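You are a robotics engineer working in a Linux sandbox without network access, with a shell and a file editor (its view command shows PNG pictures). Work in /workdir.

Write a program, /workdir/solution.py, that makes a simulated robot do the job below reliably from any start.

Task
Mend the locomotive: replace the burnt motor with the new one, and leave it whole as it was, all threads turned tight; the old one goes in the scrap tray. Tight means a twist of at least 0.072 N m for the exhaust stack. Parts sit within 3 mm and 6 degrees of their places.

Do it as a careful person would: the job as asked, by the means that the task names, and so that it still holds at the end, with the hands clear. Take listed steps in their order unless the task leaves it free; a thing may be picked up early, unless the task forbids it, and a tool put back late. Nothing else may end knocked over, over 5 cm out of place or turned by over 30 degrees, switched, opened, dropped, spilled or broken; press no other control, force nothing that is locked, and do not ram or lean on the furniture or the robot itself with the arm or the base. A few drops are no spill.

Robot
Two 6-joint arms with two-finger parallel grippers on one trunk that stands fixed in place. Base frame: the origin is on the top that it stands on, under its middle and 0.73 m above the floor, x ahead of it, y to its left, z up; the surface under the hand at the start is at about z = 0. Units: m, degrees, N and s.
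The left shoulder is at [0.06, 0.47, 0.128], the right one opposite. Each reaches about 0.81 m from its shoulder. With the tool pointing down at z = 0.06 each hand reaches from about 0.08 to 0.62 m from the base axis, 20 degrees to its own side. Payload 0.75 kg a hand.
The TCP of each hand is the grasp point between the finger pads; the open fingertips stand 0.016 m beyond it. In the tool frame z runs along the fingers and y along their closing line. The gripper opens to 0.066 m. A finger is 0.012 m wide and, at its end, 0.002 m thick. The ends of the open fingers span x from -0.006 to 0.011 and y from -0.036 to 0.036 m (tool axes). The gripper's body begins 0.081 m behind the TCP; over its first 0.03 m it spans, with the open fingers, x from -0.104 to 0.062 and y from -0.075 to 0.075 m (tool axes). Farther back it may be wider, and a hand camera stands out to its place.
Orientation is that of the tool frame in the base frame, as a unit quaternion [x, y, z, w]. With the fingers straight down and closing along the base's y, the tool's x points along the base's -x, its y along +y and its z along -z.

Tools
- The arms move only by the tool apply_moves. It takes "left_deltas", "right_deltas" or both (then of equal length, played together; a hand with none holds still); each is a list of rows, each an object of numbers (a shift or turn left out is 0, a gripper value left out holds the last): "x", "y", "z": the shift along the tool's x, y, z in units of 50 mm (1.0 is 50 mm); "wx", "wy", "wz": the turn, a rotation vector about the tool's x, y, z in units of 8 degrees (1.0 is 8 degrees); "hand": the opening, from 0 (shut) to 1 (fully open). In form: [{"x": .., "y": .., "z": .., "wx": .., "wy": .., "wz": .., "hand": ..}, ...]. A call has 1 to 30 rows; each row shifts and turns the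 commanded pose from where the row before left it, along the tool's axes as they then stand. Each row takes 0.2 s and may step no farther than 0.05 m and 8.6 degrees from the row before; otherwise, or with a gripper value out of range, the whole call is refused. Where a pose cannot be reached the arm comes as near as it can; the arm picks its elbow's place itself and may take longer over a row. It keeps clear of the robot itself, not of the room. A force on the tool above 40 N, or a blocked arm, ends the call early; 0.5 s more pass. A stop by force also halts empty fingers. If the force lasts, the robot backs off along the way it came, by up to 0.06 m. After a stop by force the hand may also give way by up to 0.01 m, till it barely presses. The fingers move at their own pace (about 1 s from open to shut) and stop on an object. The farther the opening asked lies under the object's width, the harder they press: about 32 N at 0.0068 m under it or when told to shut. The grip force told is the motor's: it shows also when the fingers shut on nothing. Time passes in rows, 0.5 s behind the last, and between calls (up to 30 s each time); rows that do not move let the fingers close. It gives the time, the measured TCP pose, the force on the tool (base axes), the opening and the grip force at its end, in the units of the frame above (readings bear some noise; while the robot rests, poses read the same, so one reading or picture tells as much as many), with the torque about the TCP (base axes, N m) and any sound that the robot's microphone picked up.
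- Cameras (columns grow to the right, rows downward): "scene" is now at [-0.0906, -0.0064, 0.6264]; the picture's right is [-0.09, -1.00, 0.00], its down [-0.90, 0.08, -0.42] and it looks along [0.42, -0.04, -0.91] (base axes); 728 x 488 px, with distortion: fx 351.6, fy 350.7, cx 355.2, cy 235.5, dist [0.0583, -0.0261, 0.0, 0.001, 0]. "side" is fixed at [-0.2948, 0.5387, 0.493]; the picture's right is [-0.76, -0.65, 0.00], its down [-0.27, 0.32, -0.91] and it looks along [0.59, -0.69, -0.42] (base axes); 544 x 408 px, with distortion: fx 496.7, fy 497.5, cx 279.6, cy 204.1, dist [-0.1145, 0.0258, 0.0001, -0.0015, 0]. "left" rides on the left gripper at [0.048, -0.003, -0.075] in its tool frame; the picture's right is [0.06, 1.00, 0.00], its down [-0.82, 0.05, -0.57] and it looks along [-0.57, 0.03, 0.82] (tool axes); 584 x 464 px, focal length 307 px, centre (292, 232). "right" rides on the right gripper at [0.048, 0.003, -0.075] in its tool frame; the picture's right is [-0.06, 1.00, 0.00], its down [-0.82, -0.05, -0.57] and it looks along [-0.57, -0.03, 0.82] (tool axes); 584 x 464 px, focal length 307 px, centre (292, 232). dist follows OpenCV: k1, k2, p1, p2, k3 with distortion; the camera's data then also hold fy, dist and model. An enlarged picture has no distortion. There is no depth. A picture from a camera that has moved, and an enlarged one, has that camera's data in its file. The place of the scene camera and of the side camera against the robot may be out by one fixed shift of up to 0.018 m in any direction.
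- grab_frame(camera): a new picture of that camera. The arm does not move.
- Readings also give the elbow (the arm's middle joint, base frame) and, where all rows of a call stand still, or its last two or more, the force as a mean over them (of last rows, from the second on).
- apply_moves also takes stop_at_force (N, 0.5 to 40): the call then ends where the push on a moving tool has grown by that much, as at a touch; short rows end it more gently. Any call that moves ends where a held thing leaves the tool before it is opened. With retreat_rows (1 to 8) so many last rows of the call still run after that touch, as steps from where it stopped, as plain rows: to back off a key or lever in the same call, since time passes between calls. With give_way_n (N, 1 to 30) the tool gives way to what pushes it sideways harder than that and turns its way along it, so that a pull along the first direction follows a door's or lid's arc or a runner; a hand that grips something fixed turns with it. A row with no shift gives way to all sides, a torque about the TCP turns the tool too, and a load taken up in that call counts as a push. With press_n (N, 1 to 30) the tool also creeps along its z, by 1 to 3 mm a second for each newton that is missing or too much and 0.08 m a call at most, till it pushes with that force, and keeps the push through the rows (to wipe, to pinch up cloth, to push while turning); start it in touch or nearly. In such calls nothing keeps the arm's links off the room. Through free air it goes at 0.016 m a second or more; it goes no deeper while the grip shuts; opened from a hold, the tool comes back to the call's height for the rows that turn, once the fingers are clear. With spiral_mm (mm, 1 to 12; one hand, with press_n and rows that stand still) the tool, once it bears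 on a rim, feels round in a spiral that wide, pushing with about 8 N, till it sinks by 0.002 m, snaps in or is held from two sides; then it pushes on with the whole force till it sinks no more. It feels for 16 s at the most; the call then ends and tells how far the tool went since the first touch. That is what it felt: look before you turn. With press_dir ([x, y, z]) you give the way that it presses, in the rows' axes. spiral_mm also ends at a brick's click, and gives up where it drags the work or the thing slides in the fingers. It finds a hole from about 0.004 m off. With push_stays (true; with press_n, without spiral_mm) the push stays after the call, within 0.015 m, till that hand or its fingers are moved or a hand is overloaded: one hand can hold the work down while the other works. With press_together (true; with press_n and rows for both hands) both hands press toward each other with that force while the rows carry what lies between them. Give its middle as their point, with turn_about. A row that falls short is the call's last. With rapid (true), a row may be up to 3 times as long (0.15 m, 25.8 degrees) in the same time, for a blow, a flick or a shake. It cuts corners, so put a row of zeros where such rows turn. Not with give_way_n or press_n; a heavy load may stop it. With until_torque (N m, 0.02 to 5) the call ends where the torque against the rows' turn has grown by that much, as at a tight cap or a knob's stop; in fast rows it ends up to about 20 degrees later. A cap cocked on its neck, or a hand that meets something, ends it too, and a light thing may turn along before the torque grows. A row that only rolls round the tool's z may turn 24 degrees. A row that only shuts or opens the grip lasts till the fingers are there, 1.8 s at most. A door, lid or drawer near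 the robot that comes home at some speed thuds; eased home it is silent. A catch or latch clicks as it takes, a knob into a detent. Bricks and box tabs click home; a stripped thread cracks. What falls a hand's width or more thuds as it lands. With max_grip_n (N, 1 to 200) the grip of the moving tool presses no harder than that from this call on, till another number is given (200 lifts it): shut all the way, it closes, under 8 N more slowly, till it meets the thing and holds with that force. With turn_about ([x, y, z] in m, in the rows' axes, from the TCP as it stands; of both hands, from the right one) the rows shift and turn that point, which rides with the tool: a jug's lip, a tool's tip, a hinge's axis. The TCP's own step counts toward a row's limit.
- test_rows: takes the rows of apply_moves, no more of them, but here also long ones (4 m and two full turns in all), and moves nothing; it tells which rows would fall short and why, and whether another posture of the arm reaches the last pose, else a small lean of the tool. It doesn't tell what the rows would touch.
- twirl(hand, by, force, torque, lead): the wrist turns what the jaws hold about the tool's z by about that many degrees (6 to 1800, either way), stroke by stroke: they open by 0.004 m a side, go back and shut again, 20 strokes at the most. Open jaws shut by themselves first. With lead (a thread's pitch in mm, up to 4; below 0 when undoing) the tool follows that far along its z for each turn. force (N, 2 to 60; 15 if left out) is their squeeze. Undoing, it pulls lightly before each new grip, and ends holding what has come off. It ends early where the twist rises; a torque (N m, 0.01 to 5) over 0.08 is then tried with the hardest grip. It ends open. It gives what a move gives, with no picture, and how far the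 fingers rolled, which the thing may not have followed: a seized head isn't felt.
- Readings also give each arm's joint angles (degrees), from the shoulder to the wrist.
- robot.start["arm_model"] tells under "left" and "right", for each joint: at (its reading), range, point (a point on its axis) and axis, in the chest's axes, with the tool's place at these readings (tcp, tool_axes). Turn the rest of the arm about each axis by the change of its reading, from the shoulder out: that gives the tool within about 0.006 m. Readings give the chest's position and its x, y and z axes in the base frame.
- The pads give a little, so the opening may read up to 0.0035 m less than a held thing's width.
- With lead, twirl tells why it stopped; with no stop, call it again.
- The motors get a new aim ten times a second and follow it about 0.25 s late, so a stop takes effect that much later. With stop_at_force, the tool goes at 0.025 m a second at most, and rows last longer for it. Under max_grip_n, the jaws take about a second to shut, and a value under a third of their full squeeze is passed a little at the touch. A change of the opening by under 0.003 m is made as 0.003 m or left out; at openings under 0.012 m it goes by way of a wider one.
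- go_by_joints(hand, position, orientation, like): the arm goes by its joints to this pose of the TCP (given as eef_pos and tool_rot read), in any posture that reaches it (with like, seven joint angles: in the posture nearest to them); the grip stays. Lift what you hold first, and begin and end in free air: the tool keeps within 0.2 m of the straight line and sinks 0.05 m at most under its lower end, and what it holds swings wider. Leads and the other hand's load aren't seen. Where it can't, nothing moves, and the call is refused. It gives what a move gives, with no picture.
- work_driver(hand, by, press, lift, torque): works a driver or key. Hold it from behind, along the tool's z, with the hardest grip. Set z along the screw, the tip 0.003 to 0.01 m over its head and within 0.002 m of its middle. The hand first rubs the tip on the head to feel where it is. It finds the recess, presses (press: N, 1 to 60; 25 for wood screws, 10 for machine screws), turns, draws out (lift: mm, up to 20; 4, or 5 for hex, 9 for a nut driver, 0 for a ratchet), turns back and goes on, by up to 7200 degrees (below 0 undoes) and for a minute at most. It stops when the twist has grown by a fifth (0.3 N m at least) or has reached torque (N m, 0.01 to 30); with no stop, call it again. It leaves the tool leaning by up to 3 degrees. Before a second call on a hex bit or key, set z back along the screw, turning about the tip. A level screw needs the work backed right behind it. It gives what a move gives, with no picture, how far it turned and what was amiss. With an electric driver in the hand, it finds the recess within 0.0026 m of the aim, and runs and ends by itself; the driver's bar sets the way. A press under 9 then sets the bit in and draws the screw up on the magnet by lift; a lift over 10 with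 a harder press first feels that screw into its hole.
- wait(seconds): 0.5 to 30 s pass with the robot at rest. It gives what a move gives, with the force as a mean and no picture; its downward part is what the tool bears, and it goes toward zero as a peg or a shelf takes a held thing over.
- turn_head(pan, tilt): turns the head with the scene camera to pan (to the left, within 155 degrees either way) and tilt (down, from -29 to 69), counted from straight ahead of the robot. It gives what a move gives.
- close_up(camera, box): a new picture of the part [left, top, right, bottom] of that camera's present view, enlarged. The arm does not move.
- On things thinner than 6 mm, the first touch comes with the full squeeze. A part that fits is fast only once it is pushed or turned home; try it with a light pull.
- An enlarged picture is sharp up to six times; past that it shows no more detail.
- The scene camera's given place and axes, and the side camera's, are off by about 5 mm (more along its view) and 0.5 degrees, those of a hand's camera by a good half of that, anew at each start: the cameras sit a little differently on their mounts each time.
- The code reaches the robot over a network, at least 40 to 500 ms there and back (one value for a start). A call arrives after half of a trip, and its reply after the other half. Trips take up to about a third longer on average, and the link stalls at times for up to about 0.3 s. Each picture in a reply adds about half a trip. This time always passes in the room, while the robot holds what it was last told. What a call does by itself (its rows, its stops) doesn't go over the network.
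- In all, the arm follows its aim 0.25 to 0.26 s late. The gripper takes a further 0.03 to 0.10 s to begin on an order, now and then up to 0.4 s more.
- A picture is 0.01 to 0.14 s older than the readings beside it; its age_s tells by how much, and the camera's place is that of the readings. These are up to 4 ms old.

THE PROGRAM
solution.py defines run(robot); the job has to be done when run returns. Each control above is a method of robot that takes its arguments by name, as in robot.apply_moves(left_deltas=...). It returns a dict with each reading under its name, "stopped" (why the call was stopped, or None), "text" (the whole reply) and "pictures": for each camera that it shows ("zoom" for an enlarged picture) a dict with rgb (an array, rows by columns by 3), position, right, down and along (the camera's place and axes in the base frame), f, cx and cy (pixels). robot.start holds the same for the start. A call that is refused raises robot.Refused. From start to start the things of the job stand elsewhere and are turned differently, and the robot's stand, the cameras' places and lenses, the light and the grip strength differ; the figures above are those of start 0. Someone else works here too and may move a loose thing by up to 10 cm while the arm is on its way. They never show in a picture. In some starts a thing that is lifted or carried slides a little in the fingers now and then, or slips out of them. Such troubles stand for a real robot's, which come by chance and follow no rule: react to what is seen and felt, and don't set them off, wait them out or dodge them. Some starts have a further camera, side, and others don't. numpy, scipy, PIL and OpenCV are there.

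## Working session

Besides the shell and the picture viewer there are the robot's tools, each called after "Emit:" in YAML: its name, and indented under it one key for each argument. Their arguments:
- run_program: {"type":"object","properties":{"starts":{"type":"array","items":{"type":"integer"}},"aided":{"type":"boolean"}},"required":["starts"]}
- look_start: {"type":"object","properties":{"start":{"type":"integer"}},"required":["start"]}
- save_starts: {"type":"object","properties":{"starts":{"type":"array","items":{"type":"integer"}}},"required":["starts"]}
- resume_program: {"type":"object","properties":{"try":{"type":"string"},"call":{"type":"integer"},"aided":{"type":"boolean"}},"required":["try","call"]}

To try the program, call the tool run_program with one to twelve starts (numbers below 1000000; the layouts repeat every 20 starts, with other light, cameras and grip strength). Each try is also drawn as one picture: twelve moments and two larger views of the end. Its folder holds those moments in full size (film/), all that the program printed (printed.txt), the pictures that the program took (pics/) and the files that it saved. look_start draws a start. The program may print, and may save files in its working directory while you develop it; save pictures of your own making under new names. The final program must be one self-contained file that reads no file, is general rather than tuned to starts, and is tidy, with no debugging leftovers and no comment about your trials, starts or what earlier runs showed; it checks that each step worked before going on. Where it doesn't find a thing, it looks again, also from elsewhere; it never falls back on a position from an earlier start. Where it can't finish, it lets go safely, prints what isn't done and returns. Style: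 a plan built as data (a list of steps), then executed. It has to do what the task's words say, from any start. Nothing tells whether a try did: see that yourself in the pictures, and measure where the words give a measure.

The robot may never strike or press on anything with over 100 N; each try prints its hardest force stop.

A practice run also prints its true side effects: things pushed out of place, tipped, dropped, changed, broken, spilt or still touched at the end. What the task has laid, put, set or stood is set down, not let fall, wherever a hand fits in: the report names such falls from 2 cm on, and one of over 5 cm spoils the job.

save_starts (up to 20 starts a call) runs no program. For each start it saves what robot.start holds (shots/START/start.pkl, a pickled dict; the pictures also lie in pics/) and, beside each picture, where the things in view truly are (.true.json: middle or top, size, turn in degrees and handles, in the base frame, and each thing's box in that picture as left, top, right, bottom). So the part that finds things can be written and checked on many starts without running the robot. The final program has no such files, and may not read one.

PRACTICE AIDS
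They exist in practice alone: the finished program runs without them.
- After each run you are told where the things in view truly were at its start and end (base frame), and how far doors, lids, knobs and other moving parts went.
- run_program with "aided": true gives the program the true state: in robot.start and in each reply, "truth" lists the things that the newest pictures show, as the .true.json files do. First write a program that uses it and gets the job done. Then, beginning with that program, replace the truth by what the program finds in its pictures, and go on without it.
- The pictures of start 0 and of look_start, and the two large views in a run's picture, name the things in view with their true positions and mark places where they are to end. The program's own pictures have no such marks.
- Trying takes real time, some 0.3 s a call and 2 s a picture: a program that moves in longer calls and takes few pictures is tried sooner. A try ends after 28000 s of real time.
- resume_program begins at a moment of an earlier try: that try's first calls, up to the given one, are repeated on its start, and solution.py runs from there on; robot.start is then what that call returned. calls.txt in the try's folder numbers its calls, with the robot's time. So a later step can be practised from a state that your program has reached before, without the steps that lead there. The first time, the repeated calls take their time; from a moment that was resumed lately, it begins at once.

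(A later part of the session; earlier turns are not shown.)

Emit:
run_program:
  starts: [0,1,2,3,4,5,6,7,8,9,10,11]
  aided: true

```text
start 0: the program ran to its end; ended at 1535 s after 578 calls; force stops 0; side effects: none; picture: runs/035_start0/film.png
truly, at the start (base frame, m): diesel locomotive middle [0.217, -0.034, 0.056], turned -66.0 degrees; new motor middle [0.206, 0.227, 0.017], turned -90.0 degrees; engine bonnet middle [0.228, -0.058, 0.065], turned -66.0 degrees; exhaust stack middle [0.245, -0.096, 0.11], turned -66.0 degrees; scrap tray top [0.258, -0.271, 0.004], turned -107.0 degrees; locomotive leaflet middle [0.469, -0.071, 0.133], turned -86.0 degrees; motor rest middle [0.206, 0.22, 0.005], turned -90.0 degrees; scrap tray middle [0.258, -0.271, 0.013], turned -107.0 degrees
truly, at the end (base frame, m): diesel locomotive middle [0.222, -0.035, 0.056], turned -69.0 degrees; new motor middle [0.227, -0.05, 0.049], turned -69.0 degrees; engine bonnet middle [0.232, -0.06, 0.065], turned -69.0 degrees; exhaust stack middle [0.247, -0.099, 0.11], turned 106.0 degrees; burnt motor middle [0.26, -0.273, 0.015], turned -108.0 degrees; scrap tray top [0.258, -0.27, 0.004], turned -107.0 degrees; scrap tray middle [0.258, -0.27, 0.013], turned -107.0 degrees; motor rest middle [0.206, 0.22, 0.005], turned -90.0 degrees; locomotive leaflet middle [0.443, 0.033, 0.133], turned -86.0 degrees
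Trying to fit the new motor: the right hand was stopped: the held thing left the tool.
Trying to press the motor clip home: the right hand was stopped: the held thing left the tool.
DONE

start 1: the program ran to its end; ended at 1099 s after 517 calls; force stops 0; side effects: none; picture: runs/035_start1/film.png
truly, at the start (base frame, m): diesel locomotive middle [0.16, -0.055, 0.056], turned -84.0 degrees; new motor middle [0.256, 0.227, 0.017], turned -90.0 degrees; engine bonnet middle [0.163, -0.081, 0.065], turned -84.0 degrees; exhaust stack middle [0.167, -0.123, 0.11], turned -84.0 degrees; scrap tray top [0.254, -0.305, 0.004], turned -88.0 degrees; motor rest middle [0.256, 0.22, 0.005], turned -90.0 degrees; scrap tray middle [0.254, -0.305, 0.013], turned -88.0 degrees
truly, at the end (base frame, m): diesel locomotive middle [0.162, -0.056, 0.056], turned -86.0 degrees; new motor middle [0.164, -0.071, 0.049], turned -86.0 degrees; engine bonnet middle [0.164, -0.082, 0.065], turned -86.0 degrees; exhaust stack middle [0.167, -0.124, 0.11], turned 66.0 degrees; burnt motor middle [0.249, -0.307, 0.015], turned -88.0 degrees; scrap tray top [0.254, -0.305, 0.004], turned -88.0 degrees; scrap tray middle [0.254, -0.305, 0.013], turned -88.0 degrees; motor rest middle [0.256, 0.22, 0.005], turned -90.0 degrees; locomotive leaflet middle [0.56, -0.139, 0.133], turned -85.0 degrees
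Trying to pull off the motor clip: the right hand was stopped: the held thing left the tool.
Trying to fit the new motor: the right hand was stopped: the held thing left the tool.
Trying to fit the bonnet: the locomotive was not found.
DONE

start 2: the program ran to its end; ended at 1202 s after 537 calls; force stops 0; side effects: none; picture: runs/035_start2/film.png
truly, at the start (base frame, m): diesel locomotive middle [0.181, -0.067, 0.056], turned -70.0 degrees; new motor middle [0.106, 0.227, 0.017], turned -90.0 degrees; engine bonnet middle [0.19, -0.091, 0.065], turned -70.0 degrees; exhaust stack middle [0.204, -0.131, 0.11], turned -70.0 degrees; scrap tray top [0.155, -0.291, 0.004], turned -91.0 degrees; scrap tray middle [0.155, -0.291, 0.013], turned -91.0 degrees; locomotive leaflet middle [0.426, -0.097, 0.133], turned -89.0 degrees
truly, at the end (base frame, m): diesel locomotive middle [0.182, -0.067, 0.056], turned -70.0 degrees; new motor middle [0.187, -0.081, 0.049], turned -70.0 degrees; engine bonnet middle [0.191, -0.091, 0.065], turned -70.0 degrees; exhaust stack middle [0.206, -0.131, 0.11], turned 115.0 degrees; burnt motor middle [0.155, -0.294, 0.015], turned -91.0 degrees; scrap tray top [0.155, -0.291, 0.004], turned -91.0 degrees; scrap tray middle [0.155, -0.291, 0.013], turned -91.0 degrees; motor rest middle [0.106, 0.22, 0.005], turned -90.0 degrees; locomotive leaflet middle [0.426, -0.097, 0.133], turned -89.0 degrees
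Trying to press the motor clip home: the right hand was stopped: the held thing left the tool.
Trying to fit the bonnet: the right hand was stopped: the held thing left the tool.
DONE

start 3: the program ran to its end; ended at 1332 s after 565 calls; force stops 0; side effects: none; picture: runs/035_start3/film.png
truly, at the start (base frame, m): diesel locomotive middle [0.248, -0.037, 0.056], turned -116.0 degrees; new motor middle [0.306, 0.227, 0.017], turned -90.0 degrees; engine bonnet middle [0.236, -0.06, 0.065], turned -116.0 degrees; exhaust stack middle [0.218, -0.098, 0.11], turned -116.0 degrees; scrap tray top [0.362, -0.283, 0.004], turned -84.0 degrees; motor rest middle [0.306, 0.22, 0.005], turned -90.0 degrees; scrap tray middle [0.362, -0.283, 0.013], turned -84.0 degrees; locomotive leaflet middle [0.611, -0.073, 0.133], turned -93.0 degrees
truly, at the end (base frame, m): diesel locomotive middle [0.247, -0.038, 0.056], turned -115.0 degrees; new motor middle [0.24, -0.051, 0.049], turned -115.0 degrees; engine bonnet middle [0.236, -0.061, 0.065], turned -115.0 degrees; exhaust stack middle [0.218, -0.1, 0.11], turned -9.0 degrees; burnt motor middle [0.357, -0.27, 0.015], turned -84.0 degrees; scrap tray top [0.363, -0.287, 0.004], turned -84.0 degrees; scrap tray middle [0.363, -0.287, 0.013], turned -84.0 degrees; motor rest middle [0.306, 0.22, 0.005], turned -90.0 degrees
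Trying to lift off the bonnet: the right hand was stopped: the held thing left the tool.
Trying to put the burnt motor in the scrap tray: the right hand was stopped: the held thing left the tool.
DONE

start 4: the program ran to its end; ended at 3176 s after 1377 calls; force stops 0; side effects: none; picture: runs/035_start4/film.png
truly, at the start (base frame, m): diesel locomotive middle [0.243, -0.087, 0.056], turned -43.0 degrees; new motor middle [0.306, 0.227, 0.017], turned -90.0 degrees; engine bonnet middle [0.262, -0.105, 0.065], turned -43.0 degrees; exhaust stack middle [0.293, -0.133, 0.11], turned -43.0 degrees; scrap tray top [0.289, -0.313, 0.004], turned -64.0 degrees; motor rest middle [0.306, 0.22, 0.005], turned -90.0 degrees; scrap tray middle [0.289, -0.313, 0.013], turned -64.0 degrees; locomotive leaflet middle [0.573, 0.086, 0.133], turned -84.0 degrees
truly, at the end (base frame, m): diesel locomotive middle [0.243, -0.087, 0.056], turned -43.0 degrees; new motor middle [0.135, 0.075, 0.011], turned -60.0 degrees; battery pack middle [0.374, 0.103, 0.008], turned 0.0 degrees; engine bonnet middle [0.136, -0.182, 0.027], turned -29.0 degrees; motor clip middle [0.407, -0.235, 0.015], turned -31.0 degrees; exhaust stack middle [0.419, -0.149, 0.018], turned -104.0 degrees; burnt motor middle [0.035, -0.262, 0.011], turned -29.0 degrees; scrap tray top [0.289, -0.313, 0.004], turned -64.0 degrees; scrap tray middle [0.289, -0.313, 0.013], turned -64.0 degrees; motor rest middle [0.306, 0.22, 0.005], turned -90.0 degrees
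Trying to lift out the battery pack: the right hand was stopped: the held thing left the tool.
Trying to put the burnt motor in the scrap tray: the right hand was stopped: the held thing left the tool.
Trying to put the burnt motor in the scrap tray: the burnt motor does not come to sit well in the hand.
Trying to put the burnt motor in the scrap tray: the burnt motor does not come to sit well in the hand.
Trying to put the burnt motor in the scrap tray: the burnt motor does not come to sit well in the hand.
Trying to put the burnt motor in the scrap tray: the burnt motor does not come to sit well in the hand.
Trying to put the burnt motor in the scrap tray: the burnt motor does not come to sit well in the hand.
Trying to put the burnt motor in the scrap tray: the burnt motor does not come to sit well in the hand.
Trying to put the burnt motor in the scrap tray: the burnt motor does not come to sit well in the hand.
GAVE UP at put the burnt motor in the scrap tray

start 5: the program ran to its end; ended at 2662 s after 531 calls; force stops 0; side effects: none; picture: runs/035_start5/film.png
truly, at the start (base frame, m): diesel locomotive middle [0.158, -0.075, 0.056], turned -80.0 degrees; new motor middle [0.206, 0.227, 0.017], turned -90.0 degrees; engine bonnet middle [0.162, -0.1, 0.065], turned -80.0 degrees; exhaust stack middle [0.17, -0.141, 0.11], turned -80.0 degrees; scrap tray top [0.185, -0.319, 0.004], turned -62.0 degrees; scrap tray middle [0.185, -0.319, 0.013], turned -62.0 degrees; motor rest middle [0.206, 0.22, 0.005], turned -90.0 degrees
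truly, at the end (base frame, m): diesel locomotive middle [0.16, -0.076, 0.056], turned -80.0 degrees; new motor middle [0.308, -0.067, 0.011], turned 89.0 degrees; battery pack middle [0.035, -0.127, 0.008], turned 120.0 degrees; engine bonnet middle [0.289, -0.202, 0.027], turned -92.0 degrees; motor clip middle [0.28, -0.056, 0.026], turned -132.0 degrees; exhaust stack middle [0.033, -0.205, 0.018], turned -138.0 degrees; burnt motor middle [0.163, -0.09, 0.049], turned -80.0 degrees; scrap tray top [0.185, -0.319, 0.004], turned -62.0 degrees; locomotive leaflet middle [0.457, -0.067, 0.133], turned -81.0 degrees; scrap tray middle [0.185, -0.319, 0.013], turned -62.0 degrees; motor rest middle [0.206, 0.22, 0.005], turned -90.0 degrees
Trying to unscrew the exhaust stack: the right hand was stopped: the held thing left the tool.
solution.py:1384: UserWarning: Gimbal lock detected. Setting third angle to zero since it is not possible to uniquely determine all angles.
  best = max(best, self.study(name, lead), key=first)
Trying to pull off the motor clip: the right hand was stopped: the held thing left the tool.
Trying to pull off the motor clip: neither hand can get at the motor clip.
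Trying to pull off the motor clip: neither hand can get at the motor clip.
Trying to pull off the motor clip: neither hand can get at the motor clip.
Trying to pull off the motor clip: neither hand can get at the motor clip.
Trying to pull off the motor clip: the right hand cannot get there directly.
Trying to pull off the motor clip: neither hand can get at the motor clip.
Trying to pull off the motor clip: neither hand can get at the motor clip.
GAVE UP at pull off the motor clip

start 6: the program ran to its end; ended at 1803 s after 767 calls; force stops 0; side effects: none; picture: runs/035_start6/film.png
truly, at the start (base frame, m): diesel locomotive middle [0.223, -0.054, 0.056], turned -74.0 degrees; new motor middle [0.306, 0.227, 0.017], turned -90.0 degrees; engine bonnet middle [0.23, -0.079, 0.065], turned -74.0 degrees; exhaust stack middle [0.242, -0.119, 0.11], turned -74.0 degrees; scrap tray top [0.326, -0.33, 0.004], turned -109.0 degrees; scrap tray middle [0.326, -0.33, 0.013], turned -109.0 degrees; motor rest middle [0.306, 0.22, 0.005], turned -90.0 degrees; locomotive leaflet middle [0.557, -0.1, 0.133], turned -85.0 degrees
truly, at the end (base frame, m): diesel locomotive middle [0.223, -0.058, 0.056], turned -74.0 degrees; new motor middle [0.228, -0.072, 0.049], turned -74.0 degrees; engine bonnet middle [0.23, -0.083, 0.065], turned -74.0 degrees; exhaust stack middle [0.242, -0.123, 0.11], turned 92.0 degrees; burnt motor middle [0.318, -0.315, 0.015], turned -109.0 degrees; scrap tray top [0.326, -0.329, 0.004], turned -109.0 degrees; scrap tray middle [0.326, -0.329, 0.013], turned -109.0 degrees; motor rest middle [0.306, 0.22, 0.005], turned -90.0 degrees; locomotive leaflet middle [0.557, -0.1, 0.133], turned -85.0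 degrees
Trying to put the burnt motor in the scrap tray: the right hand was stopped: the held thing left the tool.
Trying to press the motor clip home: the motor clip does not go into its seat.
Trying to press the motor clip home: the motor clip does not go into its seat.
Trying to press the motor clip home: the motor clip does not go into its seat.
Trying to fit the battery pack: the right hand was stopped: the held thing left the tool.
Trying to fit the battery pack: the motor clip does not sit right.
Trying to fit the battery pack: the motor clip does not come off.
DONE

start 7: the program ran to its end; ended at 2140 s after 733 calls; force stops 0; side effects: none; picture: runs/035_start7/film.png
truly, at the start (base frame, m): diesel locomotive middle [0.221, -0.056, 0.056], turned -119.0 degrees; new motor middle [0.206, 0.227, 0.017], turned -90.0 degrees; engine bonnet middle [0.209, -0.079, 0.065], turned -119.0 degrees; exhaust stack middle [0.188, -0.115, 0.11], turned -119.0 degrees; scrap tray top [0.259, -0.351, 0.004], turned -89.0 degrees; scrap tray middle [0.259, -0.351, 0.013], turned -89.0 degrees; motor rest middle [0.206, 0.22, 0.005], turned -90.0 degrees
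truly, at the end (base frame, m): diesel locomotive middle [0.221, -0.057, 0.056], turned -119.0 degrees; new motor middle [0.214, -0.071, 0.049], turned -119.0 degrees; engine bonnet middle [0.208, -0.08, 0.065], turned -119.0 degrees; exhaust stack middle [0.156, -0.249, 0.01], turned -113.0 degrees; scrap tray middle [0.26, -0.351, 0.013], turned -89.0 degrees; motor rest middle [0.206, 0.22, 0.005], turned -90.0 degrees; locomotive leaflet middle [0.483, -0.008, 0.133], turned -92.0 degrees
Trying to put the burnt motor in the scrap tray: the right hand was stopped: the held thing left the tool.
Trying to press the motor clip home: the right hand was stopped: the held thing left the tool.
Trying to screw the exhaust stack on tight: the exhaust stack is not where it was.
Trying to screw the exhaust stack on tight: the exhaust stack is not where it was.
Trying to screw the exhaust stack on tight: the exhaust stack is not where it was.
Trying to screw the exhaust stack on tight: the exhaust stack is not where it was.
Trying to screw the exhaust stack on tight: the exhaust stack is not where it was.
Trying to screw the exhaust stack on tight: the exhaust stack is not where it was.
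Trying to screw the exhaust stack on tight: the exhaust stack is not where it was.
Trying to screw the exhaust stack on tight: the exhaust stack is not where it was.
GAVE UP at screw the exhaust stack on tight

start 8: the program ran to its end; ended at 1013 s after 422 calls; force stops 0; side effects: none; picture: runs/035_start8/film.png
truly, at the start (base frame, m): diesel locomotive middle [0.21, -0.009, 0.056], turned -11.0 degrees; new motor middle [0.206, 0.227, 0.017], turned -90.0 degrees; engine bonnet middle [0.235, -0.014, 0.065], turned -11.0 degrees; exhaust stack middle [0.276, -0.023, 0.11], turned -11.0 degrees; scrap tray top [0.212, -0.336, 0.004], turned -83.0 degrees; locomotive leaflet middle [0.459, -0.131, 0.133], turned -91.0 degrees; scrap tray middle [0.212, -0.336, 0.013], turned -83.0 degrees; motor rest middle [0.206, 0.22, 0.005], turned -90.0 degrees
truly, at the end (base frame, m): diesel locomotive middle [0.21, -0.01, 0.056], turned -11.0 degrees; new motor middle [0.081, 0.118, 0.011], turned -60.0 degrees; battery pack middle [0.312, -0.146, 0.008], turned -31.0 degrees; engine bonnet middle [0.104, -0.145, 0.027], turned -1.0 degrees; motor clip middle [0.102, -0.263, 0.015], turned -2.0 degrees; exhaust stack middle [0.237, -0.163, 0.018], turned -78.0 degrees; burnt motor middle [0.228, -0.325, 0.015], turned -83.0 degrees; scrap tray top [0.223, -0.331, 0.004], turned -83.0 degrees; scrap tray middle [0.223, -0.331, 0.013], turned -83.0 degrees; locomotive leaflet middle [0.459, -0.131, 0.133], turned -91.0 degrees; motor rest middle [0.206, 0.22, 0.005], turned -90.0 degrees
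Trying to put the burnt motor in the scrap tray: the right hand was stopped: stopped in row 6 (right hand): the held thing left the tool; the commanded pose is now the measured one.
Trying to put the burnt motor in the scrap tray: the burnt motor does not lie in the tray.
Trying to put the burnt motor in the scrap tray: the burnt motor does not lie in the tray.
Trying to put the burnt motor in the scrap tray: the burnt motor does not lie in the tray.
Trying to put the burnt motor in the scrap tray: the burnt motor does not lie in the tray.
Trying to put the burnt motor in the scrap tray: the burnt motor does not lie in the tray.
Trying to put the burnt motor in the scrap tray: the burnt motor does not lie in the tray.
Trying to put the burnt motor in the scrap tray: the burnt motor does not lie in the tray.
GAVE UP at put the burnt motor in the scrap tray

start 9: the program ran to its end; ended at 2041 s after 751 calls; force stops 0; side effects: none; picture: runs/035_start9/film.png
truly, at the start (base frame, m): diesel locomotive middle [0.188, -0.085, 0.056], turned -98.0 degrees; new motor middle [0.256, 0.227, 0.017], turned -90.0 degrees; engine bonnet middle [0.185, -0.111, 0.065], turned -98.0 degrees; exhaust stack middle [0.179, -0.152, 0.11], turned -98.0 degrees; scrap tray top [0.273, -0.329, 0.004], turned -114.0 degrees; scrap tray middle [0.273, -0.329, 0.013], turned -114.0 degrees; locomotive leaflet middle [0.496, -0.15, 0.133], turned -94.0 degrees; motor rest middle [0.256, 0.22, 0.005], turned -90.0 degrees
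truly, at the end (base frame, m): diesel locomotive middle [0.188, -0.087, 0.056], turned -100.0 degrees; new motor middle [0.185, -0.102, 0.049], turned -100.0 degrees; engine bonnet middle [0.184, -0.113, 0.065], turned -100.0 degrees; exhaust stack middle [0.176, -0.154, 0.11], turned 110.0 degrees; burnt motor middle [0.266, -0.331, 0.015], turned -114.0 degrees; scrap tray top [0.274, -0.33, 0.004], turned -113.0 degrees; scrap tray middle [0.274, -0.33, 0.013], turned -113.0 degrees; motor rest middle [0.256, 0.22, 0.005], turned -90.0 degrees; locomotive leaflet middle [0.496, -0.15, 0.133], turned -94.0 degrees
Trying to put the burnt motor in the scrap tray: the right hand was stopped: the held thing left the tool.
Trying to fit the new motor: the right hand was stopped: the held thing left the tool.
Trying to screw the exhaust stack on tight: the exhaust stack does not show at its place.
solution.py:1384: UserWarning: Gimbal lock detected. Setting third angle to zero since it is not possible to uniquely determine all angles.
  best = max(best, self.study(name, lead), key=first)
DONE

start 10: the program ran to its end; ended at 1689 s after 601 calls; force stops 0; side effects: none; picture: runs/035_start10/film.png
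truly, at the start (base frame, m): diesel locomotive middle [0.333, -0.081, 0.056], turned -126.0 degrees; new motor middle [0.306, 0.227, 0.017], turned -90.0 degrees; engine bonnet middle [0.318, -0.102, 0.065], turned -126.0 degrees; exhaust stack middle [0.293, -0.136, 0.11], turned -126.0 degrees; scrap tray top [0.278, -0.302, 0.004], turned -125.0 degrees; scrap tray middle [0.278, -0.302, 0.013], turned -125.0 degrees; motor rest middle [0.306, 0.22, 0.005], turned -90.0 degrees; locomotive leaflet middle [0.597, 0.02, 0.133], turned -88.0 degrees
truly, at the end (base frame, m): diesel locomotive middle [0.333, -0.085, 0.056], turned -127.0 degrees; new motor middle [0.323, -0.097, 0.049], turned -127.0 degrees; engine bonnet middle [0.317, -0.106, 0.065], turned -127.0 degrees; exhaust stack middle [0.291, -0.139, 0.11], turned -22.0 degrees; burnt motor middle [0.273, -0.3, 0.015], turned -125.0 degrees; scrap tray top [0.278, -0.301, 0.004], turned -125.0 degrees; scrap tray middle [0.278, -0.301, 0.013], turned -125.0 degrees; motor rest middle [0.306, 0.22, 0.005], turned -90.0 degrees
Trying to pull off the motor clip: the right hand was stopped: the held thing left the tool.
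Trying to press the motor clip home: the right hand was stopped: the held thing left the tool.
DONE

start 11: the program ran to its end; ended at 1288 s after 530 calls; force stops 0; side effects: none; picture: runs/035_start11/film.png
truly, at the start (base frame, m): diesel locomotive middle [0.331, -0.019, 0.056], turned -104.0 degrees; new motor middle [0.256, 0.227, 0.017], turned -90.0 degrees; engine bonnet middle [0.325, -0.044, 0.065], turned -104.0 degrees; exhaust stack middle [0.315, -0.085, 0.11], turned -104.0 degrees; scrap tray top [0.249, -0.312, 0.004], turned -97.0 degrees; scrap tray middle [0.249, -0.312, 0.013], turned -97.0 degrees; locomotive leaflet middle [0.557, 0.036, 0.133], turned -91.0 degrees; motor rest middle [0.256, 0.22, 0.005], turned -90.0 degrees
truly, at the end (base frame, m): diesel locomotive middle [0.332, -0.023, 0.056], turned -104.0 degrees; new motor middle [0.327, -0.037, 0.049], turned -104.0 degrees; engine bonnet middle [0.325, -0.048, 0.065], turned -104.0 degrees; exhaust stack middle [0.315, -0.089, 0.11], turned 49.0 degrees; burnt motor middle [0.247, -0.309, 0.015], turned -97.0 degrees; scrap tray top [0.249, -0.312, 0.004], turned -97.0 degrees; scrap tray middle [0.249, -0.312, 0.013], turned -97.0 degrees; motor rest middle [0.256, 0.22, 0.005], turned -90.0 degrees
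Trying to lift out the battery pack: the right hand was stopped: the held thing left the tool.
Trying to pull off the motor clip: the right hand was stopped: the held thing left the tool.
DONE
```

```bash
cd /workdir; ls; wc -l src/*.py dev/hooks.py; ls runs | tail -20
```

```text
__pycache__
dev
ls_starts.py
pics
runs
shots
solution.py
src
start0
  105 src/a_geom.py
  124 src/b_shape.py
  299 src/c_vision.py
  223 src/d_things.py
  349 src/e_arm.py
   93 src/f_bench.py
  666 src/g_job.py
  163 dev/hooks.py
 2022 total
034_start0
034_start11
034_start16
034_start17
034_start19
034_start2
034_start7
034_start8
035_start0
035_start1
035_start10
035_start11
035_start2
035_start3
035_start4
035_start5
035_start6
035_start7
035_start8
035_start9
```

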